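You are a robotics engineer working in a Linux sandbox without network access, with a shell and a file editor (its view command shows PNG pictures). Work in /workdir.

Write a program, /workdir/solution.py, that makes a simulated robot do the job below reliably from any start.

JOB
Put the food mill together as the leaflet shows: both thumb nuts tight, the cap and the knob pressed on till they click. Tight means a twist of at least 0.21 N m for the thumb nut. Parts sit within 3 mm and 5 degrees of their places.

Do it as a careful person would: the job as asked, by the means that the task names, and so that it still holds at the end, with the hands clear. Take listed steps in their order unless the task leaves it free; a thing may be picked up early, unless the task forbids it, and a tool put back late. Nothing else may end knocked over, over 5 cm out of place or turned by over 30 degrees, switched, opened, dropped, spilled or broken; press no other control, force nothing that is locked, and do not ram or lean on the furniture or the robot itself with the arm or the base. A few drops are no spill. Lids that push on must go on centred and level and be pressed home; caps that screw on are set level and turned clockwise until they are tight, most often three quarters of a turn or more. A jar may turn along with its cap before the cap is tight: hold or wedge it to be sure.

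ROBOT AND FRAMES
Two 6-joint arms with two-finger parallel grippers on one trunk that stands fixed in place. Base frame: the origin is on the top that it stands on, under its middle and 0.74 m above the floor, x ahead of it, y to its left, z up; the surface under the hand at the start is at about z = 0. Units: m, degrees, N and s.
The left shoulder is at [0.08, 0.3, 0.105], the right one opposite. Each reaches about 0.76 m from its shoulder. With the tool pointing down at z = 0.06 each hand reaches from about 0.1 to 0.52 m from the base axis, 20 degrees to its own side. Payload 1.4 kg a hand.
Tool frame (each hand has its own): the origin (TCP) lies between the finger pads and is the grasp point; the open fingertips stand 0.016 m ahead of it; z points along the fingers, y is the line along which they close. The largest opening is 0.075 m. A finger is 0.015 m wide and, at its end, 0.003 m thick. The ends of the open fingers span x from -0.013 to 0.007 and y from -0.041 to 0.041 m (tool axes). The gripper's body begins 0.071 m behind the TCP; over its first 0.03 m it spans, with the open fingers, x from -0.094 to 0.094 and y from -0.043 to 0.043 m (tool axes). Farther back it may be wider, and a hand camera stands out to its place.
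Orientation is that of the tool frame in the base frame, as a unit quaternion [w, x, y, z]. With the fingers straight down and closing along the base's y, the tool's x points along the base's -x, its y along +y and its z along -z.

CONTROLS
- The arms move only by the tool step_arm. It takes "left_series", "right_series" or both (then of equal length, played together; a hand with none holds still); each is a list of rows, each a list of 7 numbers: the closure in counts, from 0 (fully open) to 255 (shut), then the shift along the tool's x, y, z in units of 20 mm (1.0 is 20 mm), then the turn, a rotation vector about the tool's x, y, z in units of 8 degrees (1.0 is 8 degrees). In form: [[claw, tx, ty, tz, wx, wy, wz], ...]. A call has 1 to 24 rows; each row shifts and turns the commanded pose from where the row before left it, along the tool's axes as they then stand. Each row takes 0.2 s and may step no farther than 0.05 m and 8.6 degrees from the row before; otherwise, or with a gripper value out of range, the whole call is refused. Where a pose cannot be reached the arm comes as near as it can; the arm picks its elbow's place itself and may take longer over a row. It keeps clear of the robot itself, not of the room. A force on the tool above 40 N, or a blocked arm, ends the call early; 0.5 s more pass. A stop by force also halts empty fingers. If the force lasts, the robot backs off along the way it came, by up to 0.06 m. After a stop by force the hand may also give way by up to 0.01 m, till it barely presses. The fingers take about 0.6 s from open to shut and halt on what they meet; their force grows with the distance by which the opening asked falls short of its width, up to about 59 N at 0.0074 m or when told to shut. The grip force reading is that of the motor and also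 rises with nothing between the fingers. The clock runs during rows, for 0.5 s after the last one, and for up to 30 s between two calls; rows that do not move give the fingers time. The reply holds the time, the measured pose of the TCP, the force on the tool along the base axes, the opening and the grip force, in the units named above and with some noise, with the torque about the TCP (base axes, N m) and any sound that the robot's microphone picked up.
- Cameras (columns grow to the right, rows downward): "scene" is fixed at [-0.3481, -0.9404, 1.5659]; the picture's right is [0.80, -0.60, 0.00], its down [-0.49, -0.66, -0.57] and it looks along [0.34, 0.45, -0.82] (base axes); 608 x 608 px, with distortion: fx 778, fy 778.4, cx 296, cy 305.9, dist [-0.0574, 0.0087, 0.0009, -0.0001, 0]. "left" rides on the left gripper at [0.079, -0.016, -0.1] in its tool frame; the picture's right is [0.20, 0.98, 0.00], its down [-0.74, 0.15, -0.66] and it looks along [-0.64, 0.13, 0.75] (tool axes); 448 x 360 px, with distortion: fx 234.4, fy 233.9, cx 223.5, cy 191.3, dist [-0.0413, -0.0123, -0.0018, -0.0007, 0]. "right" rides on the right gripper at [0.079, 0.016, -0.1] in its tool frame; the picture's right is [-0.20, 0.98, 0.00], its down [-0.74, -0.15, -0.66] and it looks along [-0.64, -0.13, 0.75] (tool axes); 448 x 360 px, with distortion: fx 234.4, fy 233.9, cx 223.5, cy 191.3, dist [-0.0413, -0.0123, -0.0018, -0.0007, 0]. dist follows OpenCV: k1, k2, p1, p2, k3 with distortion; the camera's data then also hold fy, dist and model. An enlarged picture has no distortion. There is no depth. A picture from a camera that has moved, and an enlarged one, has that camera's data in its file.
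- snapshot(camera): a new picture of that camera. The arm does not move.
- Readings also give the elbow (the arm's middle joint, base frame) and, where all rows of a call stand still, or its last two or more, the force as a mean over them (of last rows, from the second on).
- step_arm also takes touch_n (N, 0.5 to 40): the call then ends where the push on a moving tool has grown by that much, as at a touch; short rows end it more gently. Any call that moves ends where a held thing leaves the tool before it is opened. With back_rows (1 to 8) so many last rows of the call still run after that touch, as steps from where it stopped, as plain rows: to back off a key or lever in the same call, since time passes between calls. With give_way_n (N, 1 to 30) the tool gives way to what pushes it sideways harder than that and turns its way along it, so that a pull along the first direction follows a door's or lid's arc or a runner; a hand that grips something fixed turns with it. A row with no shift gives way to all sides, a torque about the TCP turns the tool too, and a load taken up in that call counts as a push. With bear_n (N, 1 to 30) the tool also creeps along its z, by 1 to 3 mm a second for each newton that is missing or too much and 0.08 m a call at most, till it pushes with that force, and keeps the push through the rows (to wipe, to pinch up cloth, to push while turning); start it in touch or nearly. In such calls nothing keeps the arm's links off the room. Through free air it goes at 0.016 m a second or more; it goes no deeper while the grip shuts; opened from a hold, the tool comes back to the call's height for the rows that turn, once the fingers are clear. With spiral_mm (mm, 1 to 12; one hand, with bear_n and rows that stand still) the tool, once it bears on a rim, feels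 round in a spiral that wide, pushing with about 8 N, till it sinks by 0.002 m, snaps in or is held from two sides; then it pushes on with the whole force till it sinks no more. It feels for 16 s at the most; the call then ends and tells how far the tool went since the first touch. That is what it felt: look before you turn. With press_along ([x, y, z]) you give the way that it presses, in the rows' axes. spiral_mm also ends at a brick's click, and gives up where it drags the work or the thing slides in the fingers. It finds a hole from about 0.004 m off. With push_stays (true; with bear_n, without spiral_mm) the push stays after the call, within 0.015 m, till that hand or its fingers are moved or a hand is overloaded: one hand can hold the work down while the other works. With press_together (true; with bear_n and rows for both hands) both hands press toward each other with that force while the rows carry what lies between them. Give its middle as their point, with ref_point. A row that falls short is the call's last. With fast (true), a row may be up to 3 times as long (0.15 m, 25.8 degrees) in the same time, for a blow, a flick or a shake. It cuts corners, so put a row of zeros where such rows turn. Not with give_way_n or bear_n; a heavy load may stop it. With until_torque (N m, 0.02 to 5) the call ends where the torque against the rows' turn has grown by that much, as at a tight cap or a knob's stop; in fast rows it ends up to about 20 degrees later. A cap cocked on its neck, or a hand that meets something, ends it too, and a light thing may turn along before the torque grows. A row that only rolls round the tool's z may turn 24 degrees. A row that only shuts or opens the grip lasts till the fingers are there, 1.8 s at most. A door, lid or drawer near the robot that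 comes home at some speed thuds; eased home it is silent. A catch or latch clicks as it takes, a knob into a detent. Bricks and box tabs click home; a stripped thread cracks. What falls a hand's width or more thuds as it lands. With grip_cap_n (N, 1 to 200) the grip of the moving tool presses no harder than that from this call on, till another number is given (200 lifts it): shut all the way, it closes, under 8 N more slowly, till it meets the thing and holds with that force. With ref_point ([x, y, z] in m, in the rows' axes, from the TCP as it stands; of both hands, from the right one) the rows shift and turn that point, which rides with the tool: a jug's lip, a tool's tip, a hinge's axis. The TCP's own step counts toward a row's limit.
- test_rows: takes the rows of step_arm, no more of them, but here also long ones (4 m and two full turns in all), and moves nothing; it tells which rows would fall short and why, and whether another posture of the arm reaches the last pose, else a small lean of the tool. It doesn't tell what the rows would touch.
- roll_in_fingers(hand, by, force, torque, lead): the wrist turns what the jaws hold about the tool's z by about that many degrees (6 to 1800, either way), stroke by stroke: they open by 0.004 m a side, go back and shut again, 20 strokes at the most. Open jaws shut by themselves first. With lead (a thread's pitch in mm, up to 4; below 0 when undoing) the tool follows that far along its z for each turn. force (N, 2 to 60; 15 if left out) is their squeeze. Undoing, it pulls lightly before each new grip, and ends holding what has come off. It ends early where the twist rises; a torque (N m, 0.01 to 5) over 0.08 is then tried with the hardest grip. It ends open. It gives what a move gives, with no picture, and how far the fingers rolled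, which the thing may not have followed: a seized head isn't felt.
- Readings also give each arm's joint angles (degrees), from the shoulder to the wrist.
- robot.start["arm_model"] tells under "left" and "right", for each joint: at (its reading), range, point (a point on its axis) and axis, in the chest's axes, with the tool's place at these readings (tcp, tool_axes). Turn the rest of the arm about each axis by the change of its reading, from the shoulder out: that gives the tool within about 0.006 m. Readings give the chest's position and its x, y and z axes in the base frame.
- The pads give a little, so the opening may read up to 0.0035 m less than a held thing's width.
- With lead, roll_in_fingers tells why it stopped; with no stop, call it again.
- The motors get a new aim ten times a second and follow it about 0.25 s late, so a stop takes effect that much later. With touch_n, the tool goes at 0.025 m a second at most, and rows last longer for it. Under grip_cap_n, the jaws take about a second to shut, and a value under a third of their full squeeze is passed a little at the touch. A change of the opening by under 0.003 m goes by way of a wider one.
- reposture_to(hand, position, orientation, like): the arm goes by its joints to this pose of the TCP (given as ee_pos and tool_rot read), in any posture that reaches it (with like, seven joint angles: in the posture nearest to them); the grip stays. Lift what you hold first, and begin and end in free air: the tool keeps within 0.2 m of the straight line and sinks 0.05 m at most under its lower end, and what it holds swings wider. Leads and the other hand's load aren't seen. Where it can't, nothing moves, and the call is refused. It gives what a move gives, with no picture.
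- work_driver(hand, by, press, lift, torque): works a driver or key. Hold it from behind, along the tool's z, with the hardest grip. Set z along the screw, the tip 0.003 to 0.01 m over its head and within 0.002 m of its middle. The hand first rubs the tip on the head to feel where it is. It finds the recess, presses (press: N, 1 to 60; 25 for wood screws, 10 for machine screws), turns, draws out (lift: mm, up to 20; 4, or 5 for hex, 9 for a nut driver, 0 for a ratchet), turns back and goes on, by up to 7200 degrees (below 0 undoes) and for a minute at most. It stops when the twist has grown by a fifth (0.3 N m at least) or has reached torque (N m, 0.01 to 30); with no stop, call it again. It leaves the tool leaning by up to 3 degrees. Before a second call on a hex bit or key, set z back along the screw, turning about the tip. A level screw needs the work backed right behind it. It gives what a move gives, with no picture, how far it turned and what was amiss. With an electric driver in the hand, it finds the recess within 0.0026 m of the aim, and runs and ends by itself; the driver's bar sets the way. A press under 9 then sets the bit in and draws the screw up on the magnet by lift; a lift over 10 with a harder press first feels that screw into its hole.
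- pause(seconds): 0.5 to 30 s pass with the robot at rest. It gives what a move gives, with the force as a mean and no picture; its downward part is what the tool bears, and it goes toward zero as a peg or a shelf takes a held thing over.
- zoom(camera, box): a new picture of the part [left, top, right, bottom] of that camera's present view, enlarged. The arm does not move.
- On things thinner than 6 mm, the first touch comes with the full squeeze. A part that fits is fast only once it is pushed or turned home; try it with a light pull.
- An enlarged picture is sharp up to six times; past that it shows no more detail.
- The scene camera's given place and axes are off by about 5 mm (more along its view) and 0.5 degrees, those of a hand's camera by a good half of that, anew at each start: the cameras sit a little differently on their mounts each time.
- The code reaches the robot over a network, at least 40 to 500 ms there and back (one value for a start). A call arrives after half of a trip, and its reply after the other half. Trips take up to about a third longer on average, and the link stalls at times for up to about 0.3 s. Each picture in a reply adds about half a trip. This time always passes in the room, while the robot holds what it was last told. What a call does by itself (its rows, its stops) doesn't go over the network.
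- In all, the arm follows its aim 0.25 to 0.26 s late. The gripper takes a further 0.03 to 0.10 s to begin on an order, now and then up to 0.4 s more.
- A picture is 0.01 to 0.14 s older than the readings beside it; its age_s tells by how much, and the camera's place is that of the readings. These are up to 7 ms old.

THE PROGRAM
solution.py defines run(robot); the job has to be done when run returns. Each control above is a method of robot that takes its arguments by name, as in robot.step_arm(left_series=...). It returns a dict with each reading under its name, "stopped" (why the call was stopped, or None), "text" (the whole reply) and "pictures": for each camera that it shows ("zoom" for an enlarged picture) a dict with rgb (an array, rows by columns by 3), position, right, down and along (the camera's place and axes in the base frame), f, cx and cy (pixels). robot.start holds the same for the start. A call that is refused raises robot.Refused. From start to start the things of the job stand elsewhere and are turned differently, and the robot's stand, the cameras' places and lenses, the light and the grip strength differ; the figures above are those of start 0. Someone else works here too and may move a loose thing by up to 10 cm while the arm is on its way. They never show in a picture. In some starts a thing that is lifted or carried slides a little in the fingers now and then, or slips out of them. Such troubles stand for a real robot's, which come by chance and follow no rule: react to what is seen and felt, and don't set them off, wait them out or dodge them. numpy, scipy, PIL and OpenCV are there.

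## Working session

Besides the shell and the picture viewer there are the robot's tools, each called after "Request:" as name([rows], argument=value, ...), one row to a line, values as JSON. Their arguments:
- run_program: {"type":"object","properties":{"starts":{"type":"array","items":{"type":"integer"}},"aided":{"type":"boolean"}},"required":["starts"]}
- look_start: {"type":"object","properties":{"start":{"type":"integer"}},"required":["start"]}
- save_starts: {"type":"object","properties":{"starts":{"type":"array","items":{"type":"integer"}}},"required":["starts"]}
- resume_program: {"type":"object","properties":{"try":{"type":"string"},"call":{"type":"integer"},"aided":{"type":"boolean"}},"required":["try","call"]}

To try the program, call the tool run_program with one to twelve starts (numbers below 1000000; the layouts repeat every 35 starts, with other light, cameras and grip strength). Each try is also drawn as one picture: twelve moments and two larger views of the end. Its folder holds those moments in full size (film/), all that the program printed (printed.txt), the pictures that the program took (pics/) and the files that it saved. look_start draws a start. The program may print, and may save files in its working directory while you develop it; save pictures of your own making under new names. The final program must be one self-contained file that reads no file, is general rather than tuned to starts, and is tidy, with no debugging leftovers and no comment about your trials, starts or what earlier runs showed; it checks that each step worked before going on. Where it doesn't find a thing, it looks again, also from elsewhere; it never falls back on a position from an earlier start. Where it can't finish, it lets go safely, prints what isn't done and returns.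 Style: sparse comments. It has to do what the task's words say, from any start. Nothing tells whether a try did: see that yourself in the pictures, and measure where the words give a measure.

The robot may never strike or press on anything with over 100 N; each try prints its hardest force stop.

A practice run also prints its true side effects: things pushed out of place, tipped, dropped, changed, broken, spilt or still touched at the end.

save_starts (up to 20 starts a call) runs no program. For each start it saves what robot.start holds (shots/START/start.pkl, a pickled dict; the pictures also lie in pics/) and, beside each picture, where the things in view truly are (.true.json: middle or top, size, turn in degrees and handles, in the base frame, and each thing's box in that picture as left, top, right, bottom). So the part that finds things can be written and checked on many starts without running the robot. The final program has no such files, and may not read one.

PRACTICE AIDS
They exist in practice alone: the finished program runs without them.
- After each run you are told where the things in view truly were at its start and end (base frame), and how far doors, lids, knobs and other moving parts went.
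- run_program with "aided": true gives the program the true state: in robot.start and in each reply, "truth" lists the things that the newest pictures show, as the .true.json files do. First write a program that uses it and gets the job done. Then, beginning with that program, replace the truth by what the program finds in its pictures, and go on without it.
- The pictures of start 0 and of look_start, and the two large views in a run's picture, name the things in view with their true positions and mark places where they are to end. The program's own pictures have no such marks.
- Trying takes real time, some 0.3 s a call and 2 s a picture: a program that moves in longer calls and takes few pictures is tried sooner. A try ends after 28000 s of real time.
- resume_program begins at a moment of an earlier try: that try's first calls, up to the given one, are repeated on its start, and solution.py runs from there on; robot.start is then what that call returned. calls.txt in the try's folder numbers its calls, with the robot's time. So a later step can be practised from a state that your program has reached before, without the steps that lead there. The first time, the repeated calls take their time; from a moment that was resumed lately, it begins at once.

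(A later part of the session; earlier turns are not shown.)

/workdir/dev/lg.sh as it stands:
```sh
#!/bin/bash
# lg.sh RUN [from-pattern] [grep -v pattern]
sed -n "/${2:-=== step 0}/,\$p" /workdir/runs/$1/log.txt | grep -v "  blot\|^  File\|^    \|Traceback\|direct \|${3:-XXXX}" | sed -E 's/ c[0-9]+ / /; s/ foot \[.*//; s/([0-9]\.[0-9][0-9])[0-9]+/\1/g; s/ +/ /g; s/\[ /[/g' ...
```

```bash
cd /workdir; for s in 1 3 4 5 6 8 9; do echo "--- $s"; W=110 dev/lg.sh 018_start$s | grep "=== step\|TROUBLE\|GAVE\|END\|HEARD\|stopped" | grep -v "twist\|torque" | awk '{printf "%s | ", $0} END {print ""}' | sed 's/=== step//g; s/TROUBLE/T:/g' | cut -c1-2500; done
```

```text
--- 1
 163.9 #93  0 tube |  264.5 #131  1 tube |  282.0 #141 T: the tube is no longer where it was |  349.4 #180  2 bowl |  420.7 #230  3 hopper |  496.8 #281  4 sieve |  571.8 #327  5 paddle |  648.1 #375  6 bush |  723.4 #423  7 bridge |  864.2 #510  8 nut | 1163.5 #653  9 nut | 1414.3 #767  10 crank | 1483.1 #807  11 knob | 1551.1 #844 HEARD snap | 1556.2 #847  12 cap | 1626.6 #887 HEARD snap | 1644.8 #895 END | 
--- 3
 174.8 #104  0 tube |  269.5 #155  1 tube |  344.8 #204  2 bowl |  383.8 #227 stopped: stopped in row 10 (right hand): the held thing left the tool; the commanded pose is now t |  383.8 #227 HEARD thud |  383.8 #227 T: the right hand lost what it held |  482.8 #298  3 hopper |  715.9 #435 T: the hopper does not go down onto its seat |  768.4 #472  4 sieve |  832.8 #514  5 paddle |  872.8 #539 stopped: stopped in row 19 (right hand): the held thing left the tool; the commanded pose is now t |  872.8 #539 T: the right hand lost what it held | 1144.0 #657 GAVE UP the paddle is not to be found | 1159.6 #659 END | 
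--- 4
 221.5 #104  0 tube |  326.4 #146  1 tube |  424.9 #194  2 bowl |  508.3 #239  3 hopper |  633.6 #314 T: the hopper is not well seated | 1017.9 #463 GAVE UP the hopper is not to be found | 1034.3 #465 END | 
--- 5
 174.6 #97  0 tube |  264.6 #137  1 tube |  342.3 #183  2 bowl |  410.2 #228  3 hopper |  497.8 #289 T: the hopper is not well seated |  571.5 #345  4 sieve |  648.5 #391  5 paddle |  959.4 #538 T: the paddle does not go down onto its seat | 1202.3 #654 stopped: stopped in row 2 (right hand): the force on the tool passed its limit at 40 N (the readin | 1209.9 #657 stopped: stopped in row 2 (right hand): the force on the tool passed its limit at 42 N (the readin | 1218.3 #660 stopped: stopped in row 2 (right hand): the force on the tool passed its limit at 41 N (the readin | 1228.3 #666 T: the paddle does not go down onto its seat | 1253.1 #675 stopped: stopped in row 1 (right hand): the held thing left the tool; the commanded pose is now th | 1476.0 #791 T: the paddle is not well seated | 1573.1 #854  6 bush | 1671.2 #902 T: the bush is no longer where it was | 1722.8 #930 move stopped None [-39.56 9.13 -4.60 -5.00 -27.34 79.06] | 1722.8 #930 T: the right arm was stopped on its way | 1919.8 #1038  7 bridge | 1955.8 #1057 stopped: stopped in row 10 (right hand): the held thing left the tool; the commanded pose is now  | 1955.8 #1057 T: the right hand lost what it held | 2008.0 #1084 T: there is no way to grasp the bridge | 2014.1 #1089 T: there is no way to grasp the bridge | 2020.4 #1094 T: there is no way to grasp the bridge | 2027.0 #1099 T: there is no way to grasp the bridge | 2033.2 #1104 T: there is no way to grasp the bridge | 2039.2 #1109 T: there is no way to grasp the bridge | 2045.5 #1114 T: there is no way to grasp the bridge | 2051.5 #1119 T: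 there is no way to grasp the bridge | 2057.5 #1124 T: there is no way to grasp the bridge | 2063.9 #1129 T: there is no way to grasp the bridge | 2070.2 #1134 T: there is no way to grasp the bridge | 2076.4 #1139 T: there is no way to grasp the bridge | 2082.4 #1144 T: there is no way to grasp the bridge | 2082.4 #1144 GAVE UP the bridge could not be put on | 2089.4 #1146 END | 
--- 6
 184.7 #101  0 tube |  283.6 #144  1 tube |  364.5 #191  2 bowl |  445.9 #244  3 hopper |  750.6 #405 T: the hopper does not go down onto its seat | 1022.8 #557 T: the hopper does not go down onto its seat | 1134.2 #629  4 sieve | 1206.2 #674  5 paddle | 1289.4 #722  6 bush | 1364.1 #762  7 bridge | 1443.6 #812  8 nut | 1711.7 #928  9 nut | 1985.5 #1056  10 crank | 2051.7 #1095  11 knob | 2114.8 #1126 HEARD snap | 2120.2 #1129  12 cap | 2171.6 #1157 T: the cap or the mill is not where it should be | 2185.8 #1163 T: there is no free way to the seat of the cap | 2211.5 #1176 T: there is no way to grasp the cap | 2220.7 #1182 T: there is no way to grasp the cap | 2228.7 #1187 T: there is no way to grasp the cap | 2236.7 #1192 T: there is no way to grasp the cap | 2244.4 #1197 T: there is no way to grasp the cap | 2251.3 #1202 T: there is no way to grasp the cap | 2258.6 #1207 T: there is no way to grasp the cap | 2265.9 #1212 T: there is no way to grasp the cap | 2273.1 #1217 T: there is no way to grasp the cap | 2280.1 #1222 T: there is no way to grasp the cap | 2287.9 #1227 T: there is no way to grasp the cap | 2295.8 #1232 T: there is no way to grasp the cap | 2295.8 #1232 GAVE UP the cap could not be put on | 2303.5 #1234 END | 
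--- 8
 159.7 #98  0 tube |  246.4 #137  1 tube |  327.3 #189  2 bowl |  393.1 #233  3 hopper |  480.3 #296  4 sieve |  553.2 #342  5 paddle |  636.5 #394  6 bush |  714.9 #440  7 bridge |  794.9 #493  8 nut | 1115.4 #656  9 nut | 1363.5 #771  10 crank | 1420.4 #810  11 knob | 1447.2 #822 T: the knob is no longer where it was | 1524.0 #868 HEARD snap | 1528.8 #871  12 cap | 1584.5 #905 HEARD snap | 1596.8 #912 END | 
--- 9
 173.0 #102  0 tube |  265.4 #144  1 tube |  342.0 #190  2 bowl |  407.3 #234  3 hopper |  491.3 #299  4 sieve |  559.7 #343  5 paddle |  637.2 #397  6 bush |  711.6 #442  7 bridge |  784.0 #492  8 nut | 1059.5 #619  9 nut | 1089.2 #634 stopped: stopped in row 2 (right hand): the force on the tool passed its limit at 40 N (the readin | 1311.8 #733  10 crank | 1367.3 #770  11 knob | 1447.1 #810 T: the knob does not click home | 1506.3 #844 T: the seat of the knob is out of reach | 1569.7 #880 T: the seat of the knob is out of reach | 1588.3 #888 T: the seat of the knob is out of reach | 1626.4 #906 T: there is no way to grasp the knob | 1637.1 #912 T: there is no way to grasp the knob | 1648.4 #918 T: there is no way to grasp the knob | 1658.5 #924 T: there is no way to grasp the knob | 1669.2 #930 T: there is no way to grasp the knob | 1679.5 #936 T: there is no way to grasp the knob | 1689.9 #942 T: there is no way to grasp the knob | 1700.8 #948 T: there is no way to grasp the knob | 1711.1 #954 T: there is no way to grasp the knob | 1722.2 #960 T: there is no way to grasp the knob | 1722.2 #960 GAVE UP the knob could not be put on | 1734.8 #962 move stopped None [5.05 -0.73 0.61 -0.93 4.95 1.63] | 1734.8 #962 END | 
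```

View /workdir/runs/018_start8/film.png

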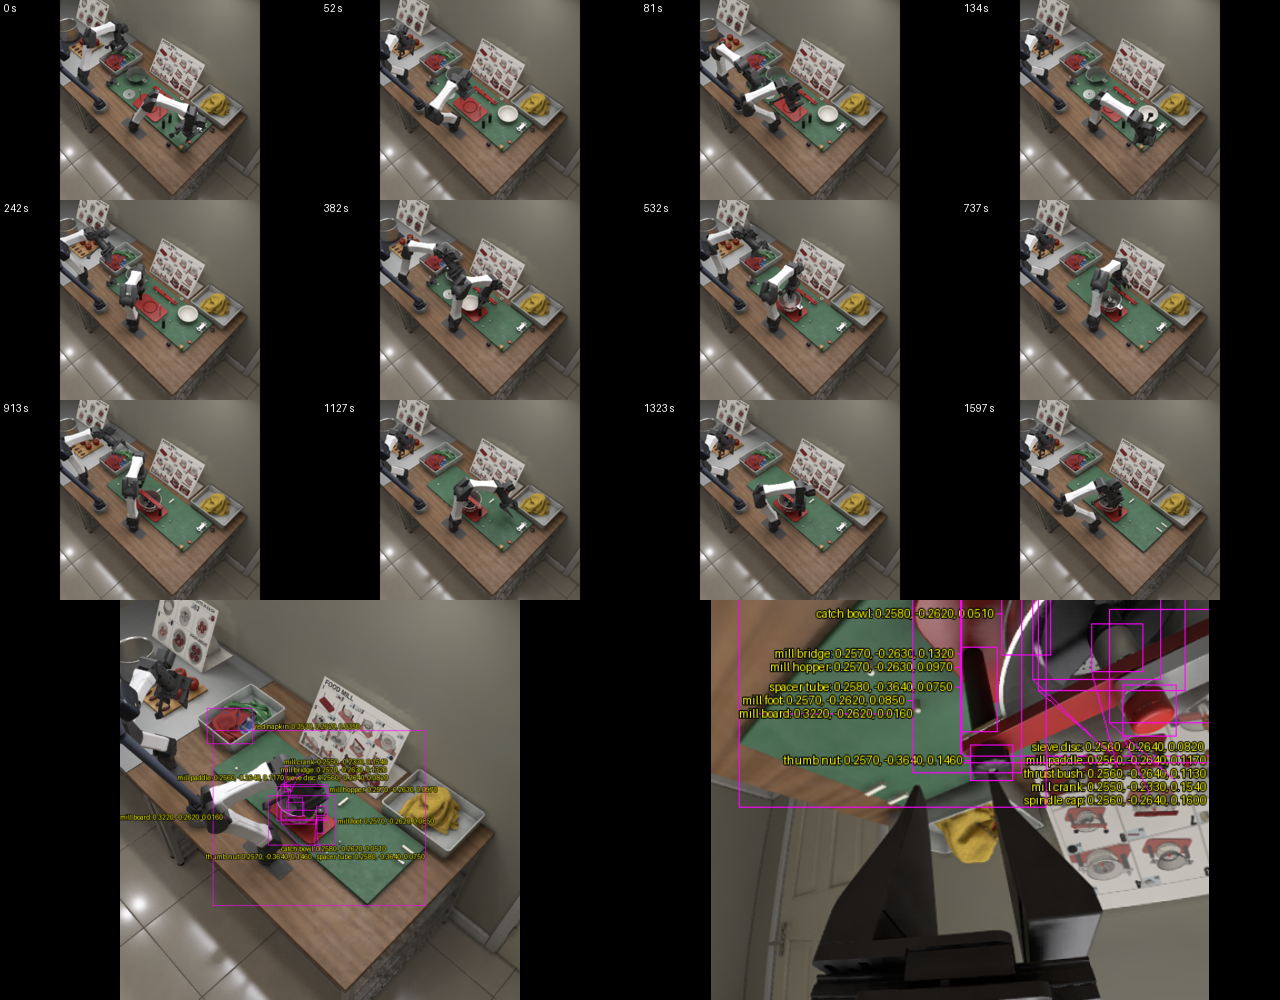

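```bash
cd /workdir && W=150 dev/lg.sh 018_start3 "=== step 2" "stack \|TRUE" | head -150 | awk 'NR<=125'
```

```text
 344.8 #204 === step 2 bowl
 360.2 #213 inspect bowl 0.72 [0.39 -0.50 0.04] [-0.41 1.62 1.64] 0.53
 360.2 #213 ground [4.00 4.00]
 360.2 #213 plan bowl 2.45 right True pitch 22.87 [0.00 0.06 0.04] None
 367.7 #216 pregrasp bowl 0.69 [-0.39 -4.64 0.01] [4.15]
 374.7 #221 at grasp [-0.35 0.12 -0.42] [-1.9 1.6 0. ]
 375.9 #222 gripped 4.40 [0.14 -0.36 0.18]
 377.9 #224 in hand bowl 0.85 moved [-1.27 -0.60 4.67] [-1.24 2.14 1.55] [-0.05]
 383.8 #227 stopped: stopped in row 10 (right hand): the held thing left the tool; the commanded pose is now the measured one
 383.8 #227 HEARD thud
 383.8 #227 TROUBLE the right hand lost what it held
 395.0 #236 inspect bowl 0.07 [0.38 -0.43 0.04] [6.32 -17.84 0.11] 4.46
 417.7 #247 searched bowl 0 6 []
 427.6 #253 inspect bowl 0.54 [0.39 -0.46 0.04] [-0.75 -1.80 -3.92] 1.10
 427.6 #253 plan bowl 2.49 right True pitch 22.87 [0.00 0.06 0.04] None
 433.6 #256 pregrasp bowl 0.65 [3.53 -1.01 0.01] [3.97]
 440.7 #261 at grasp [-0.56 0.45 -0.82] [-1.1 1.1 -0.6]
 442.0 #262 gripped 2.70 [0.13 -0.22 0.26]
 444.0 #264 in hand bowl 0.82 moved [-0.47 -2.57 2.19] [-0.52 1.90 1.70] [2.12]
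 462.4 #275 measure bowl [2, 1, 1] 0.78 0.80 moved [-0.35 -1.93 0.17] [0.76 -0.34 -0.84] st [-6.3 5.2 2.6]
 466.2 #280 measure bowl [2, 1, 1] 0.80 0.82 moved [-1.23 -0.61 0.76] [-0.23 0.58 0.21] st [-7.2 5.2 2.9]
 472.1 #284 line up 2.12 [2.91] settled 2.00
 472.1 #288 measure bowl [2, 1, 1] 0.80 0.84 moved [0.08 -0.20 0.00] [-0.08 0.00 0.07] st [-7.6 5.1 3.3]
 476.9 #291 line up 2.39 [3.03] settled 0.42
 479.4 #292 slid 2.00 1.13 0.30 [1.4 0.1 2.1]
 482.8 #298 measure bowl [2, 1, 1] 0.78 0.85 moved [-1.19 -0.35 -0.18] [-0.24 0.38 -0.18] st [-8.2 4.5 2.8]
 482.8 #298 seated? bowl 0.78 0.46 [1.38] 0.00
 482.8 #298 === step 3 hopper
 497.7 #307 inspect hopper 0.77 [0.38 0.02 0.04] [1.57 1.68 0.10] 0.62
 497.7 #307 plan hopper 4.62 right True pitch 33.36 [-0.05 0.05 0.05] None
 509.9 #313 pregrasp hopper 0.58 [1.39 -1.40 0.01] [3.71]
 515.7 #317 at grasp [-0.27 0.65 -0.87] [-1.6 -0.3 0.5]
 517.0 #318 gripped 2.20 [0.62 0.35 -0.17]
 519.0 #320 in hand hopper 0.52 moved [3.13 -1.45 1.01 ] [-1.27 3.88 -6.42] [1.10]
 531.4 #329 measure hopper [1, 2, 1] 0.74 0.85 moved [-3.41 0.05 3.04] [0.19 2.90 0.49] st [1.5 6. -0. ]
 535.9 #334 measure hopper [1, 2, 1] 0.73 0.86 moved [0.21 -0.13 0.38] [-0.14 -0.38 0.62] st [0.9 5.8 -0.5]
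 540.3 #336 line up 5.48 [2.12 2.54] settled 0.48
 540.3 #340 measure hopper [1, 2, 1] 0.69 0.87 moved [0.01 0.60 -0.28] [-0.14 -0.13 0.85] st [0.9 5.5 -1. ]
 546.8 #344 line up 2.16 [0.94 3.78] settled 2.62
 546.8 #348 measure hopper [1, 2, 1] 0.73 0.88 moved [0.15 -0.69 -0.11] [1.69 -4.70 7.47] st [1.3 6.2 -1. ]
 557.0 #352 line up 17.80 [2.59 0.61] settled 15.50
 560.2 #353 slid 22.20 32.37 16.42 [0.4 -1.9 6.5]
 565.6 #354 rubbed 32.37 31.85 16.03 [1.5 2.2 -2.7]
 568.4 #355 slid 23.85 31.92 16.12 [1.6 -2.7 3.4]
 573.9 #356 rubbed 31.92 30.60 14.26 [2.3 3.2 -2.8]
 576.5 #357 slid 22.60 30.66 13.54 [1.2 0.5 1.8]
 581.9 #358 rubbed 30.66 29.46 12.01 [2.6 3.1 -2.6]
 581.9 #362 measure hopper [1, 2, 1] 0.71 0.85 moved [4.32 -3.30 0.06] [0.26 -4.12 0.17] st [-0.5 6.5 -0.4]
 581.9 #362 reached 32.45
 591.0 #368 measure hopper [1, 2, 1] 0.75 0.87 moved [0.09 -0.16 -0.15] [0.40 -0.58 0.51] st [-1.9 9.3 0.4]
 600.4 #372 line up 22.42 [4.95 -1.47] settled 21.82
 600.4 #376 measure hopper [1, 2, 1] 0.75 0.87 moved [0.02 -0.15 0.46] [-0.08 -0.01 -0.13] st [-2. 9.7 0.8]
 609.7 #380 line up 22.13 [4.01 -1.48] settled 21.85
 609.7 #384 measure hopper [1, 2, 1] 0.74 0.86 moved [0.09 0.01 0.42] [-0.07 -0.06 0.00] st [-2.1 9.6 0.9]
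 619.0 #388 line up 21.98 [4.33 -1.38] settled 21.49
 622.2 #389 slid 22.20 32.31 21.68 [0.5 -2.3 4.1]
 627.7 #390 rubbed 32.31 30.83 18.51 [4. 2.5 -1.7]
 630.5 #391 slid 22.83 30.65 18.45 [2.2 -0.2 5.4]
 636.0 #392 rubbed 30.65 30.66 18.50 [1.3 -1.3 -1.8]
 639.0 #393 slid 22.66 30.39 18.34 [3.7 0.8 4.6]
 644.4 #394 rubbed 30.39 30.55 17.75 [3.1 -3.4 1. ]
 644.4 #397 measure hopper [1, 1, 1] 0.69 0.85 moved [1.70 -2.50 0.25] [0.03 -1.25 -1.21] st [-2.7 9.3 0.8]
 644.4 #397 reached 33.07
 652.8 #403 measure hopper [1, 2, 1] 0.79 0.85 moved [0.32 0.72 -0.39 ] [0.24 -0.64 1.02] st [-3. 9.8 1.1]
 662.5 #407 line up 20.93 [3.50 -3.59] settled 21.51
 662.5 #411 measure hopper [1, 2, 1] 0.79 0.85 moved [0.04 -0.31 0.10] [-0.04 0.03 0.06] st [-2.8 9.9 1.5]
 672.0 #415 line up 21.89 [3.77 -2.06] settled 21.24
 672.0 #419 measure hopper [1, 2, 1] 0.78 0.85 moved [0.13 -0.20 0.25] [-0.10 0.03 -0.09] st [-2.8 10.1 1.7]
 681.0 #423 line up 21.47 [3.63 -1.92] settled 21.36
 684.5 #424 slid 22.20 32.25 21.69 [1.4 -3.1 5.6]
 689.9 #425 rubbed 32.25 31.85 19.86 [3.6 2.9 -2.4]
 692.9 #426 slid 23.85 31.72 18.71 [3.5 -1.8 3.1]
 698.3 #427 rubbed 31.72 31.57 18.80 [1.4 3.1 -0.6]
 701.4 #428 slid 23.57 31.18 18.09 [2.6 0.2 4.2]
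 706.8 #429 rubbed 31.18 31.01 18.78 [-0.1 -1.1 -0.5]
 706.8 #433 measure hopper [1, 2, 1] 0.81 0.85 moved [0.98 -1.03 0.40] [-0.18 -1.24 0.08] st [-3.3 9.5 1.5]
 706.8 #433 reached 32.54
 715.9 #435 TROUBLE the hopper does not go down onto its seat
 741.9 #452 measure hopper [1, 2, 1] 0.83 0.87 moved [0.37 0.42 -0.43] [-0.20 -0.65 0.06] st [-0.2 7.4 0.4]
 745.9 #457 measure hopper [1, 2, 1] 0.81 0.88 moved [0.01 -0.39 0.30] [-0.04 0.00 0.20] st [-1. 7.9 0.6]
 751.4 #460 line up 2.59 [1.95 0.14 ] settled 0.42
 753.8 #461 slid 22.20 20.34 3.04 [1.3 -0.6 -2. ]
 755.8 #462 slid 12.34 11.67 2.04 [1.1 -0.2 -1.3]
 758.1 #463 slid -3.14 2.08 0.90 [-0.8 -1.2 6.1]
 763.5 #464 rubbed 2.08 1.99 1.24 [-5.5 -3.2 3.8]
 768.4 #472 measure hopper [2, 2, 1] 0.79 0.76 moved [-1.97 1.24 0.56 ] [0.46 0.70 0.84] st [-1.6 9. 0.9]
 768.4 #472 seated? hopper 0.79 1.58 [2.01 2.03] 0.05
 768.4 #472 === step 4 sieve
 786.6 #482 inspect sieve 0.52 [0.18 -0.06 0.02] [-1.43 5.92 1.72] 1.70
 786.6 #482 plan sieve 1.63 right True pitch 0.00 [-0. 0. 0.02] None
 792.0 #485 pregrasp sieve 0.31 [-2.97 -6.11 -0.02] [-5.70]
 797.8 #489 at grasp [-0.33 -0.80 2.46 ] [1.8 2.7 10.1]
 799.0 #490 gripped 11.50 [0.46 -1.3 3.08 ]
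 801.0 #492 in hand sieve 0.81 moved [-0.81 0.37 0.41] [-0.22 0.20 -0.20] [2.38]
 815.2 #500 measure sieve [1, 1, 1] 0.78 0.82 moved [-1.59 -0.79 2.00] [-0.27 0.47 0.02] st [-4.6 3.2 -0.1]
 820.0 #504 measure sieve [1, 1, 1] 0.91 0.76 moved [0.36 0.43 0.38] [0.62 -0.50 -0.16] st [-3.9 3.4 0.5]
 823.6 #506 line up 0.80 [2.40] settled 0.59
 826.2 #507 slid 4.00 2.18 0.84 [0.1 -0.4 -0.1]
 828.1 #508 slid -4.00 0.19 0.59 [1.8 0.8 5.5]
 832.8 #514 measure sieve [1, 1, 1] 0.91 0.74 moved [-1.42 -0.43 -0.08] [0.12 0.08 -0.39] st [-5.4 2. 0.7]
 832.8 #514 seated? sieve 0.91 0.33 [-0.10] 0.41
 832.8 #514 === step 5 paddle
 844.7 #523 inspect paddle 0.75 [0.12 0.09 0.04] [-0.49 1.98 -1.57] 8.83
 844.7 #523 plan paddle 2.03 right True pitch 15.00 [-0.00 -0. 0.05] None
 858.3 #529 pregrasp paddle 0.71 [-5.42 1.23 0.01] [6.91]
 864.2 #534 at grasp [-0.03 -0.32 -2.08] [0.4 1.3 -0.2]
 865.5 #535 gripped 11.10 [0.26 -1.21 -1.37]
 867.6 #537 in hand paddle 0.49 moved [2.28 -8.26 1.13] [-2.50 9.39 -7.02] [0.75]
 872.8 #539 stopped: stopped in row 19 (right hand): the held thing left the tool; the commanded pose is now the measured one
 872.8 #539 TROUBLE the right hand lost what it held
 884.5 #548 inspect paddle 0.10 [0.29 -0.17 0.06] [-1.02 0.15 0.42] 3.82
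 906.6 #559 searched paddle 0 6 [('paddle', 1)]
 928.6 #571 searched paddle 1 10 [('paddle', 1)]
1018.0 #620 searched paddle 2 28 [('paddle', 1)]
1078.5 #642 searched paddle 3 35 [('paddle', 1)]
1120.2 #652 searched paddle 4 37 [('paddle', 1)]
1144.0 #657 searched paddle 5 38 [('paddle', 1)]
1144.0 #657 GAVE UP the paddle is not to be found
1159.6 #659 END
```

```bash
cd /workdir && cat dev/tl.py; python dev/tl.py 018_start3 336 353 | cut -c1-260; W=150 dev/lg.sh 018_start4 "=== step 3" "stack \|TRUE" | head -50
```

```text
import sys; sys.path.insert(0,'/workdir/dev')
from mill import *
R=Replay(sys.argv[1]); a,b=int(sys.argv[2]),int(sys.argv[3]); t=0; out=[]
for k,(n,ar,d) in enumerate(R.calls,1):
    if isinstance(d,str): continue
    dt=d.get('time_s',t)-t; t+=dt
    if a<=k<=b:
        h=[x for x in ('left','right') if x+'_series' in ar]
        out.append(f"{k}:{n[:4]}{h[0][0]+str(len(ar[h[0]+'_series'])) if h else ''} {dt:.1f}"+(f"/{d['wall']:.1f}" if 'wall' in d else ''))
print(' | '.join(out))
336:stepr2 1.0/2.9 | 337:zoom 0.0/1.4 | 338:zoom 0.0/1.4 | 339:zoom 0.0/2.2 | 340:snap 0.0/1.5 | 341:stepr2 3.3/7.0 | 342:stepr2 1.0/2.8 | 343:stepr2 1.0/3.6 | 344:stepr2 1.2/3.5 | 345:zoom 0.0/1.6 | 346:zoom 0.0/1.4 | 347:zoom 0.0/1.8 | 348:snap 0.0/1.5 | 349
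 508.3 #239 === step 3 hopper
 527.7 #248 inspect hopper 0.68 [0.38 0.02 0.04] [-2.04 2.13 -2.05] 0.80
 527.7 #248 plan hopper 4.02 right True pitch 33.36 [0.05 0.05 0.05] None
 546.7 #256 pregrasp hopper 0.59 [1.92 -0.74 0.00] [0.66]
 555.5 #260 at grasp [-0.56 1.19 -0.80] [1. 0.4 0.8]
 557.1 #261 gripped 3.20 [0.14 0.70 -0.60]
 559.6 #263 in hand hopper 0.72 moved [-0.34 0.50 1.07] [0.24 -0.92 -1.46 ] [1.20]
 577.4 #274 measure hopper [1, 2, 2] 0.67 0.80 moved [-1.34 -0.84 0.47] [-0.14 -0.45 -0.70] st [0.1 -0.4 -0.4]
 585.2 #280 measure hopper [1, 2, 2] 0.73 0.78 moved [0.19 0.13 -0.22] [-0.01 -0.26 -0.30] st [0.8 -0.9 -0.6]
 594.9 #283 line up 5.92 [-3.28 1.83 ] settled 0.46
 594.9 #288 measure hopper [1, 2, 2] 0.72 0.80 moved [0.00 0.33 -0.00] [0.03 0.62 1.04] st [0.5 -1.1 -0.4]
 604.4 #291 line up 3.11 [2.98 3.82] settled 0.65
 607.2 #292 slid 22.20 21.74 3.81 [0.4 0.2 -0.6]
 609.4 #293 slid 13.74 14.32 4.10 [-0.8 0.3 -0.6]
 612.0 #294 slid 1.63 2.63 5.02 [-1.6 0.8 -0.1]
 614.4 #295 slid -4.00 -6.45 4.68 [0.5 1.1 -1.6]
 622.0 #306 measure hopper [3, 2, 2] 0.26 0.69 moved [-6.62 -4.22 -3.06] [0.55 1.64 2.64] st [-0.7 0.3 -0.3]
 622.0 #306 seated? hopper 0.26 13.09 [-13.63 -10.09] 1.10
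 633.6 #314 measure hopper [3, 2, 2] 0.30 0.61 moved [0.26 -0.09 -2.92] [-0.81 -0.05 -0.17] st [-0.9 0.3 -0.4]
 633.6 #314 seated? hopper 0.30 11.69 [-17.53 -11.86] 1.87
 633.6 #314 TROUBLE the hopper is not well seated
 668.2 #326 inspect hopper 0.43 [0.25 -0.26 0.07] [0.30 0.24 -2.25] 3.57
 701.4 #342 searched hopper 0 6 []
 726.0 #354 inspect hopper 0.28 [0.16 -0.39 0.05] [-0.13 1.56 0.83] 8.46
 756.0 #367 searched hopper 1 12 [('hopper', 1)]
 857.7 #411 searched hopper 2 30 []
 874.3 #417 inspect hopper 0.31 [0.51 -0.32 0.05] [11.28 -10.58 3.72] 7.76
 933.5 #439 searched hopper 3 39 []
 967.6 #450 inspect hopper 0.29 [0.52 -0.07 0.03] [-5.47 -9.36 2.59] 9.94
 974.9 #452 searched hopper 4 41 []
 998.5 #458 inspect hopper 0.27 [0.50 0.21 0.04] [-18.05 -6.12 6.98] 9.76
1017.9 #463 searched hopper 5 44 [('hopper', 1)]
1017.9 #463 GAVE UP the hopper is not to be found
1034.3 #465 END
```

```bash
cd /workdir && cat dev/stack.py; ls runs/018_start4/fits | grep hopper | head -12; python dev/stack.py '018_start4/fits/0248*' '018_start4/fits/0274*'; cat src/20_shapes.py | sed -n 60,137p
```

```text
import sys,glob
from PIL import Image
fs=[f for p in sys.argv[1:] for f in sorted(glob.glob('/workdir/runs/'+p))]
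ims=[Image.open(f) for f in fs]; ims=[i if i.width<=1400 else i.resize((1400,i.height*1400//i.width),Image.LANCZOS) for i in ims]
o=Image.new('RGB',(max(i.width for i in ims),sum(i.height for i in ims)));y=0
for i in ims: o.paste(i,(0,y)); y+=i.height
o.save('/tmp/v.jpg',quality=92); print(o.size)
0248_inspect_hopper.jpg
0256_pregrasp_hopper.jpg
0263_hand_hopper.jpg
0274_measure_hopper.jpg
0280_measure_hopper.jpg
0288_measure_hopper.jpg
0306_measure_hopper.jpg
0314_measure_hopper.jpg
0326_inspect_hopper.jpg
0354_inspect_hopper.jpg
0417_inspect_hopper.jpg
0450_inspect_hopper.jpg
(1344, 1252)
    return loft(*[ring(r, z, n, x) for r, z in profile], hollow=hollow)


def rect(x0, x1, y0, y1, z, r=0.0):
    corners = (x1 - r, y1 - r), (x0 + r, y1 - r), (x0 + r, y0 + r), (x1 - r, y0 + r)
    return np.array([[x + r * np.cos(a), y + r * np.sin(a), z] for k, (x, y) in enumerate(corners)
                     for a in (k + np.linspace(0, 1, 5 if r else 1)) * np.pi / 2])


def box(x0, x1, y0, y1, z0, z1, r=0.0):
    return loft(rect(x0, x1, y0, y1, z0, r), rect(x0, x1, y0, y1, z1, r))


def rod(a, b, r, n=10, ends=0.0):
    a, b = np.array(a, float), np.array(b, float)
    z = unit(b - a)
    x = unit(np.cross(z, [0.3, 0.5, 0.8]))
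    V, F = lathe((r, -ends), (r, norm(b - a) + ends), n=n)
    return a + V @ np.array([x, np.cross(z, x), z]), F


def bore(r, z0, z1, x):
    return lathe((r, z0), (r + 0.3, (z0 + z1) / 2), (r, z1 + 0.01), n=16, x=x, hollow=True)


def blade(start):
    return loft(*[move(turn(2, (start + 120 * t) * DEG) @ rise(0.3 + 15.7 * t),
                       [[9, 0, 0], [9, 0, 3.2], [43, 0, 3.2], [43, 0, 0]]) for t in np.linspace(0, 1, 13)])


def jaw(side, width, pad=False):
    """One finger in the tool's frame; pad: only the part whose edges show clearly."""
    levels = [(-61, -95, 5.4, 25.6), (-53, -95, 4.2, 24), (-42, -61, 3.1, 20.6)]
    if pad:
        levels = [(-60.8, -72, 5.4, 25.6), (-48, -62.7, 3.5, 23.1)]
    return loft(*[rect(x, 6.5, *sorted(side * (width / 2 + np.array([inner, outer]))), z)
                  for z, x, inner, outer in levels + [(-10.7, -29.1, 0.9, 7.6), (16, -5.9, 0, 2.8)]])


def gripper(width, side):
    """The whole hand at this opening (mm)."""
    span = max(width / 2 + 27, 46)
    return Mesh(jaw(1, width), jaw(-1, width), box(-95, 7, -span, span, -69, -61), box(-90, 4, -46, 46, -88, -69),
                rod((-44, 0, -88), (-44, 0, -150), 31), rod((-20, 0, -120), (80, -16 * side, -114), 7, 4),
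                rod((79, -16 * side, -100), (95, -19 * side, -119), 16, 8))


ROD_X, ROD_TOP, BOARD_TOP, FOOT_TOP = 102, 153.2, 16, 28
FOOT_PLATE = box(-124.5, 124.5, -69.5, 69.5, BOARD_TOP, FOOT_TOP, 24)
FOOT_RING = lathe((52.5, FOOT_TOP), (50.5, 33), (48.5, 33), (46.5, FOOT_TOP), (47.5, 23), n=48, hollow=True)
RODS = [lathe((3.9, FOOT_TOP), (3.9, 151.5), (2.9, ROD_TOP), n=16, x=x) for x in (-ROD_X, ROD_X)]
BOARD = Mesh(box(-408, 408, -88, 218, 0, BOARD_TOP))
FOOT = Mesh(FOOT_PLATE, FOOT_RING, *RODS)
LOBES = 14.4 + 0.52 * np.cos(np.arange(48) * np.pi / 2)

SHAPES = {
    'tube': Mesh(lathe((4.55, 0), (10.86, 0), (10.86, 95), (4.55, 95), hollow=True)),
    'bowl': Mesh(lathe((41.6, 0), (55.9, 12), (62.4, 26), (69.9, 44.7), (68.6, 46), (59.4, 26), (52.9, 13),
                       (42.3, 4), n=48)),
    'hopper': Mesh(lathe((41.9, 0), (49.8, 0), (49.8, 10.6), (81.2, 58.9), (78.5, 59), (48, 10.6), (48, 3.3),
                         (41.9, 3.3), n=48, hollow=True),
                   box(81, 117, -15, 15, 56, 59), box(-117, -81, -15, 15, 56, 59),
                   bore(5, 56, 59, ROD_X), bore(5, 56, 59, -ROD_X)),
    'sieve': Mesh(lathe((47, 0), (47, 2.7), n=48), lathe((6.1, 2.7), (6.1, 19.7), (4.2, 23.5), n=16)),
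    'paddle': Mesh(lathe((11.9, 0), (11.9, 24.5), (10.9, 25.5), n=24), lathe((6.4, 25.5), (6.4, 64.2), (5.6, 65), n=20),
                   box(-4, 4, -4, 4, 65, 76.2), lathe((2.9, 76.2), (2.9, 86.3), (1.8, 87.4), n=16), blade(0), blade(180)),
    'bush': Mesh(lathe((7.2, 0), (11.9, 0), (11.9, 27), (7.2, 27), hollow=True)),
    'bridge': Mesh(box(-117, 117, -13.85, 13.85, 0, 10),
                   bore(4.7, 0, 10, ROD_X), bore(4.7, 0, 10, -ROD_X), bore(7.75, 0, 10, 0)),
    'nut': Mesh(loft(ring(4.3, 0, 48), ring(9.56, 0, 48), ring(9.56, 5, 48), ring(LOBES, 5, 48), ring(LOBES, 17, 48),
                     ring(4.3, 18, 48), hollow=True)),
    'crank': Mesh(loft(rect(-4.93, 4.93, -4.93, 4.93, 0, 0.05), rect(-12, 72.3, -12.1, 12.1, 0, 6),
                       rect(-12, 72.3, -12.1, 12.1, 10.9, 6), rect(-4.93, 4.93, -4.93, 4.93, 10.9, 0.05), hollow=True),
                  lathe((4.46, 10.9), (4.46, 29.8), (3.2, 31), n=16, x=62.4)),
    'knob': Mesh(lathe((4.5, 15), (4.5, 0), (10.9, 0), (10.9, 7), (14.4, 16), (14.9, 22), (14.9, 34), (13.7, 38.5),
                       (10.8, 41), (6, 42))),
    'cap': Mesh(lathe((3.25, 9), (3.25, 0), (10.9, 0), (10.9, 13), (10.5, 15), (9.3, 16.4), (7, 17))),
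}
```

View /tmp/v.jpg

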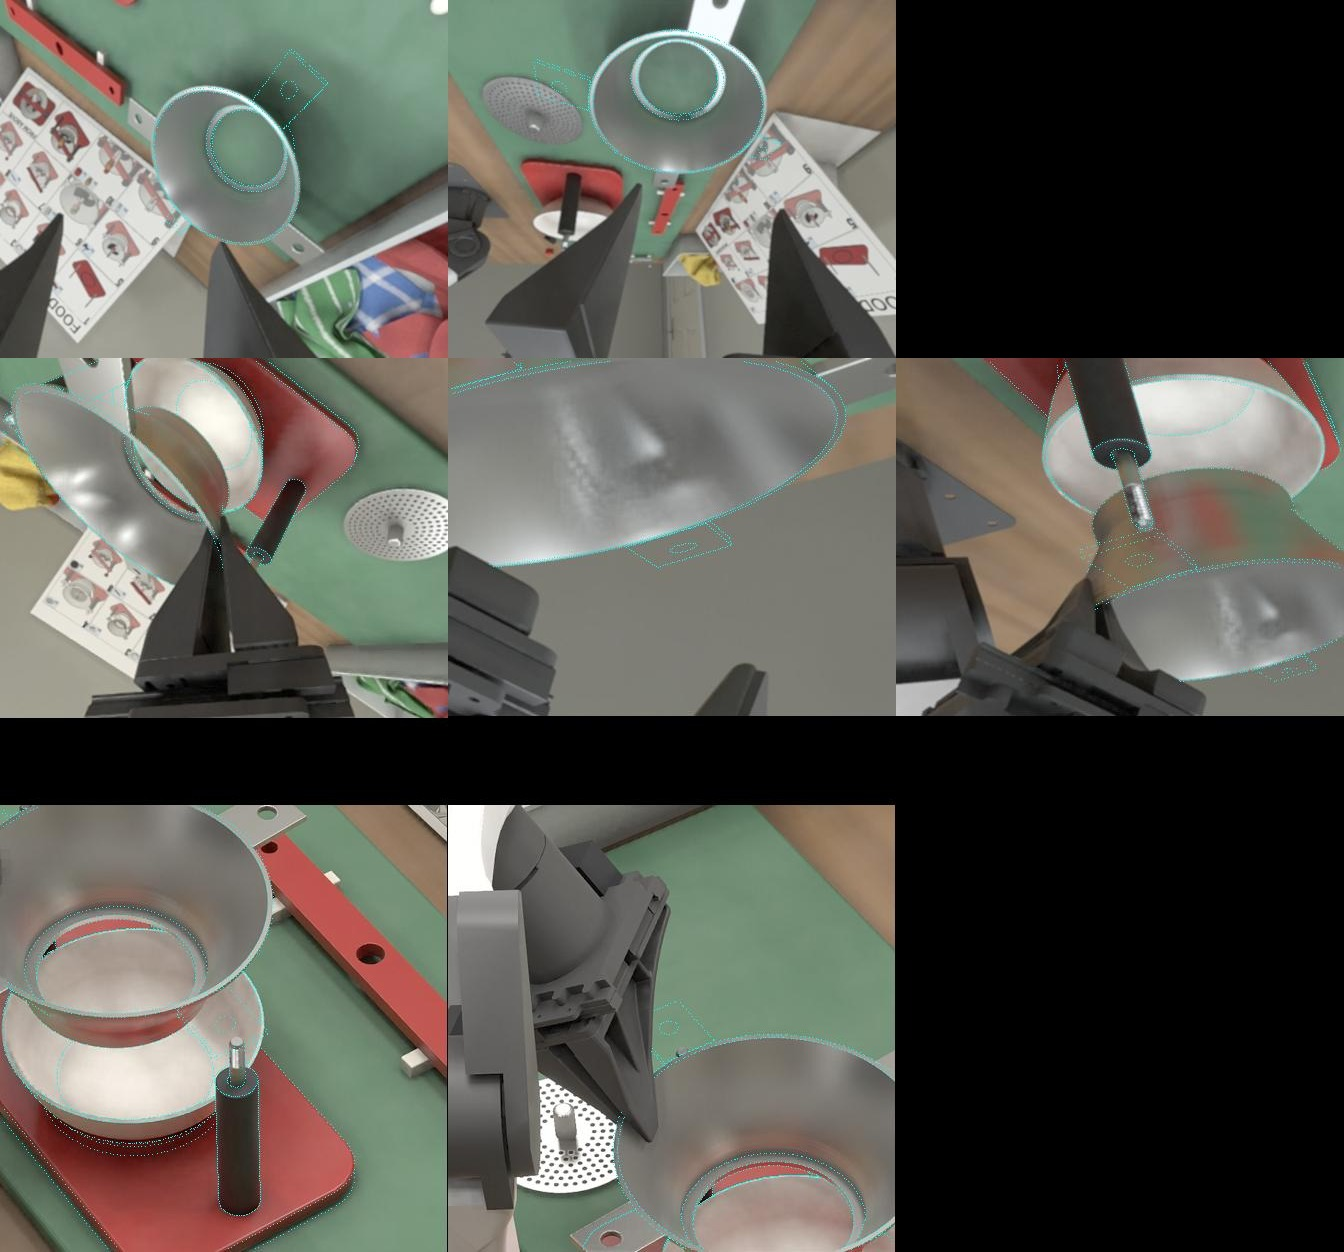

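```bash
cd /workdir && W=140 dev/lg.sh 018_start5 "=== step 3" "stack \|TRUE" | head -100
```

```text
 410.2 #228 === step 3 hopper
 426.5 #237 inspect hopper 0.81 [0.38 0.02 0.04] [0.38 1.29 -0.01] 0.48
 426.5 #237 plan hopper 5.14 right True pitch 33.36 [-0.05 0.05 0.05] None
 439.7 #243 pregrasp hopper 0.55 [3.28 1.11 0.07] [3.05]
 443.8 #245 at grasp [-0.50 -0.09 -0.72] [-0.6 -0.8 0.9]
 445.1 #246 gripped 2.30 [0.92 0.61 -0.86]
 447.2 #248 in hand hopper 0.73 moved [0.30 -1.47 4.17 ] [-0.77 1.88 1.15] [-1.16]
 463.8 #259 measure hopper [1, 2, 1] 0.75 0.87 moved [2.46 -0.12 -3.06 ] [0.80 -2.41 1.55] st [2.2 3.2 -0.5]
 468.2 #264 measure hopper [1, 2, 1] 0.79 0.83 moved [-0.23 -0.06 1.17] [0.02 0.02 0.38] st [2.1 4.1 -0.2]
 475.1 #268 line up 4.43 [2.55 1.75 ] settled 1.08
 475.1 #272 measure hopper [1, 2, 1] 0.75 0.85 moved [-0.33 -0.30 0.13] [-0.12 0.54 -0.04] st [2.3 4.1 0.2]
 478.7 #273 line up 2.08 [1.70 2.21] settled 0.36
 481.3 #274 slid 22.20 20.61 2.19 [0.4 -1. -2.4]
 483.4 #275 slid 12.61 10.16 2.59 [0. -0.8 -0.8]
 485.7 #276 slid -4.00 1.71 1.68 [-1.4 -1.7 5.8]
 490.8 #284 measure hopper [2, 2, 1] 0.80 0.81 moved [-0.82 0.76 0.54] [-0.07 0.27 0.39 ] st [2.4 3.5 -0.4]
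 490.8 #284 seated? hopper 0.80 0.60 [2.20 3.08] 0.31
 497.8 #289 measure hopper [2, 1, 1] 0.77 0.81 moved [0.33 -0.03 -0.10] [-0.06 -0.09 0.05] st [2.5 3.4 -0.6]
 497.8 #289 seated? hopper 0.77 0.81 [2.16 3.30] 0.44
 497.8 #289 TROUBLE the hopper is not well seated
 512.9 #298 inspect hopper 0.77 [0.25 -0.26 0.09] [-0.97 -2.22 -0.99] 0.33
 512.9 #298 plan hopper 6.12 right True pitch 33.36 [0.05 0.05 0.05] None
 519.8 #301 pregrasp hopper 0.61 [2.13 -1.93 0.01] [3.09]
 527.2 #306 at grasp [0.1 -0.57 -0.20] [0.2 0.7 0.7]
 528.5 #307 gripped 2.40 [-0.35 -0.02 -1.24]
 531.0 #309 in hand hopper 0.76 moved [-1.63 2.31 2.51] [0.66 3.33 1.85] [-1.90]
 539.3 #320 measure hopper [2, 2, 2] 0.79 0.82 moved [2.03 -0.39 -0.88] [-0.59 -2.94 -4.61] st [1.2 -0. 0.1]
 545.4 #327 measure hopper [2, 2, 2] 0.81 0.84 moved [-0.12 0.00 0.09] [-0.12 -0.37 -0.36] st [1. -0.9 -0.1]
 554.0 #331 line up 2.29 [0.73 2.27] settled 1.11
 556.6 #332 slid 22.20 20.80 2.03 [0. 0.7 -1.5]
 558.5 #333 slid 12.80 11.79 1.15 [1.1 1.7 -1.5]
 560.8 #334 slid -2.92 2.04 1.35 [-0.9 2.4 6.6]
 566.4 #335 rubbed 2.04 2.21 0.35 [0.1 3.8 3.7]
 571.5 #345 measure hopper [3, 2, 2] 0.78 0.78 moved [-0.13 -1.25 1.12] [0.46 0.36 -0.29] st [0.8 -0.4 -0.2]
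 571.5 #345 seated? hopper 0.78 1.71 [2.37 2.47 ] 0.03
 571.5 #345 === step 4 sieve
 588.8 #353 inspect sieve 0.58 [0.14 0.01 0.02] [-1.73 -2.07 -1.11] 13.85
 588.8 #353 plan sieve 2.16 right True pitch 0.00 [-0. 0. 0.02] None
 603.5 #360 pregrasp sieve 0.68 [2.59 4.10 0.04] [2.76]
 611.0 #366 at grasp [-0.40 -0.49 -0.17] [0. -3.3 -0.5]
 612.3 #367 gripped 11.10 [-0.40 -0.1 0.02]
 614.5 #369 in hand sieve 0.76 moved [-0.81 0.97 0.78] [-0.24 0.96 0.12] [2.13]
 629.0 #377 measure sieve [1, 1, 1] 0.83 0.85 moved [-1.33 -0.90 1.82] [0.42 0.28 0.14] st [-0.7 1.8 -1. ]
 634.6 #381 measure sieve [1, 1, 1] 0.90 0.78 moved [0.33 -0.04 -0.37 ] [-0.25 -0.32 0.17] st [0.1 2.9 -1.1]
 639.0 #383 line up 2.44 [4.47] settled 0.72
 641.5 #384 slid 4.00 4.35 0.85 [0.8 -0.8 -0.4]
 643.4 #385 slid -3.64 0.05 0.66 [-0.5 -0.9 3.1]
 648.5 #391 measure sieve [1, 1, 1] 0.88 0.80 moved [-1.04 -0.77 0.68 ] [0.18 -0.13 -0.24] st [-0.9 1. -0.4]
 648.5 #391 seated? sieve 0.88 0.27 [-0.06] 0.15
 648.5 #391 === step 5 paddle
 662.8 #401 inspect paddle 0.80 [0.19 0.17 0.04] [0.23 -0.28 0.53] 7.35
 662.8 #401 plan paddle 3.93 right True pitch 30.00 [-0. -0.00 0.05] None
 675.3 #407 pregrasp paddle 0.65 [-0.24 4.74 0.02] [6.12]
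 682.9 #413 at grasp [-0.71 -1.05 -1.96] [-0.8 -2.3 -0.7]
 684.2 #414 gripped 11.80 [-0.51 -1.05 -1.86]
 686.4 #416 in hand paddle 0.29 moved [-0.69 -0.32 0.69] [-2.38 1.03 -5.73] [2.78]
 699.9 #425 measure paddle [2, 1, 1] 0.26 0.76 moved [-1.29 0.23 -0.91 ] [-2.84 2.50 -4.90] st [1.8 0.5 -1.1]
 707.1 #430 measure paddle [2, 1, 1] 0.24 0.72 moved [9.05 -1.80 4.81] [-1.65 -10.10 -4.07] st [1.3 1.2 -2.8]
 720.0 #434 line up 10.86 [22.25] settled 11.77
 720.0 #438 measure paddle [2, 1, 1] 0.27 0.72 moved [-6.87 2.11 -1.06] [0.07 6.45 -0.34] st [0.3 2.3 -3.9]
 731.7 #442 line up 6.23 [20.47] settled 7.34
 731.7 #446 measure paddle [2, 1, 1] 0.30 0.69 moved [8.76 -1.69 8.89] [-1.21 -9.00 -3.92] st [0.6 2. -4. ]
 745.2 #450 line up 17.70 [29.87] settled 21.45
 752.9 #452 slid 12.50 46.05 33.70 [-2.3 -1.4 17.2]
 758.4 #453 rubbed 46.05 50.16 15.45 [-1.4 0.6 2.7]
 762.1 #454 slid 42.16 42.36 0.51 [0.9 -0.4 2.7]
 764.4 #455 slid 34.36 40.81 4.69 [0.3 -0.9 5.9]
 769.9 #456 rubbed 40.81 39.64 8.34 [2.9 1.1 2. ]
 772.7 #457 slid 31.64 39.11 7.61 [0.8 -0.7 6.3]
 778.2 #458 rubbed 39.11 38.35 8.87 [1.9 0.7 2.7]
 778.2 #462 measure paddle [2, 1, 1] 0.27 0.60 moved [7.80 -2.55 3.47] [1.45 -11.89 4.14] st [0.5 1.6 -2.8]
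 778.2 #462 reached 40.03
 789.8 #468 measure paddle [2, 1, 1] 0.34 0.57 moved [3.50 -0.75 2.79] [0.73 -6.04 0.52] st [-0.3 3. -2.8]
 802.6 #472 line up 25.82 [17.63] settled 25.18
 802.6 #476 measure paddle [2, 1, 1] 0.38 0.57 moved [2.39 -1.48 1.39] [0.82 -5.16 3.61] st [-1.9 3.5 -3.7]
 815.8 #480 line up 30.05 [17.05] settled 29.85
 815.8 #484 measure paddle [2, 1, 1] 0.36 0.63 moved [1.26 0.81 2.69] [-0.05 -3.66 0.61] st [-4.1 3.6 -3.9]
 829.1 #488 line up 33.24 [17.36] settled 33.79
 836.2 #490 slid 12.50 32.61 33.88 [6. -1.1 22.9]
 841.7 #491 rubbed 32.61 34.98 33.53 [6.5 1.4 10.5]
 846.9 #492 slid 26.98 34.38 33.18 [5. -1.7 11.9]
 852.4 #493 rubbed 34.38 34.78 32.88 [6.6 -1.8 10.3]
 857.3 #494 slid 26.78 34.18 32.93 [3.2 -2.5 12.5]
 863.0 #495 rubbed 34.18 34.87 32.85 [5.9 -1.5 8.1]
 863.0 #499 measure paddle [2, 1, 1] 0.37 0.61 moved [-0.32 -0.39 0.78] [0.81 0.49 0.62] st [-4.5 2.7 -3.2]
 863.0 #499 reached 35.59
 872.1 #505 measure paddle [2, 1, 1] 0.34 0.63 moved [0.92 -0.44 -0.34] [-0.30 -2.40 0.70] st [-4.6 3.2 -3.5]
 885.9 #509 line up 33.27 [14.36] settled 31.57
 885.9 #513 measure paddle [2, 1, 1] 0.28 0.61 moved [6.42 -1.59 2.86] [0.19 -11.45 -0.32] st [-5.4 3.8 -3.2]
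 900.5 #517 line up 40.73 [14.88] settled 35.38
 900.5 #521 measure paddle [2, 1, 1] 0.29 0.51 moved [-0.31 0.65 1.43] [-3.20 -0.87 8.11] st [-6.4 4.7 -3.1]
 914.6 #525 line up 37.13 [12.58] settled 31.13
 921.3 #527 slid 12.50 30.62 30.18 [8. 0.8 25.8]
 926.8 #528 rubbed 30.62 32.97 31.34 [8.8 -0.7 15.3]
 931.7 #529 slid 24.97 32.78 31.44 [6.9 -1.2 16.6]
 937.3 #530 rubbed 32.78 33.47 32.17 [6.1 0.5 10.9]
 942.6 #531 slid 25.47 32.92 31.19 [5.7 -2.2 15.5]
 948.2 #532 rubbed 32.92 33.43 31.18 [8.7 -0.9 11.8]
 948.2 #536 measure paddle [2, 1, 1] 0.33 0.63 moved [-7.54 -0.28 -1.76] [0.62 13.40 -4.08] st [-5.9 3.1 -2.8]
 948.2 #536 reached 31.26
```

```bash
cd /workdir && python dev/stack.py '018_start5/fits/0401*' '018_start5/fits/0407*' '018_start5/fits/0416*' '018_start5/fits/0425*'
```

```text
(1344, 1972)
```

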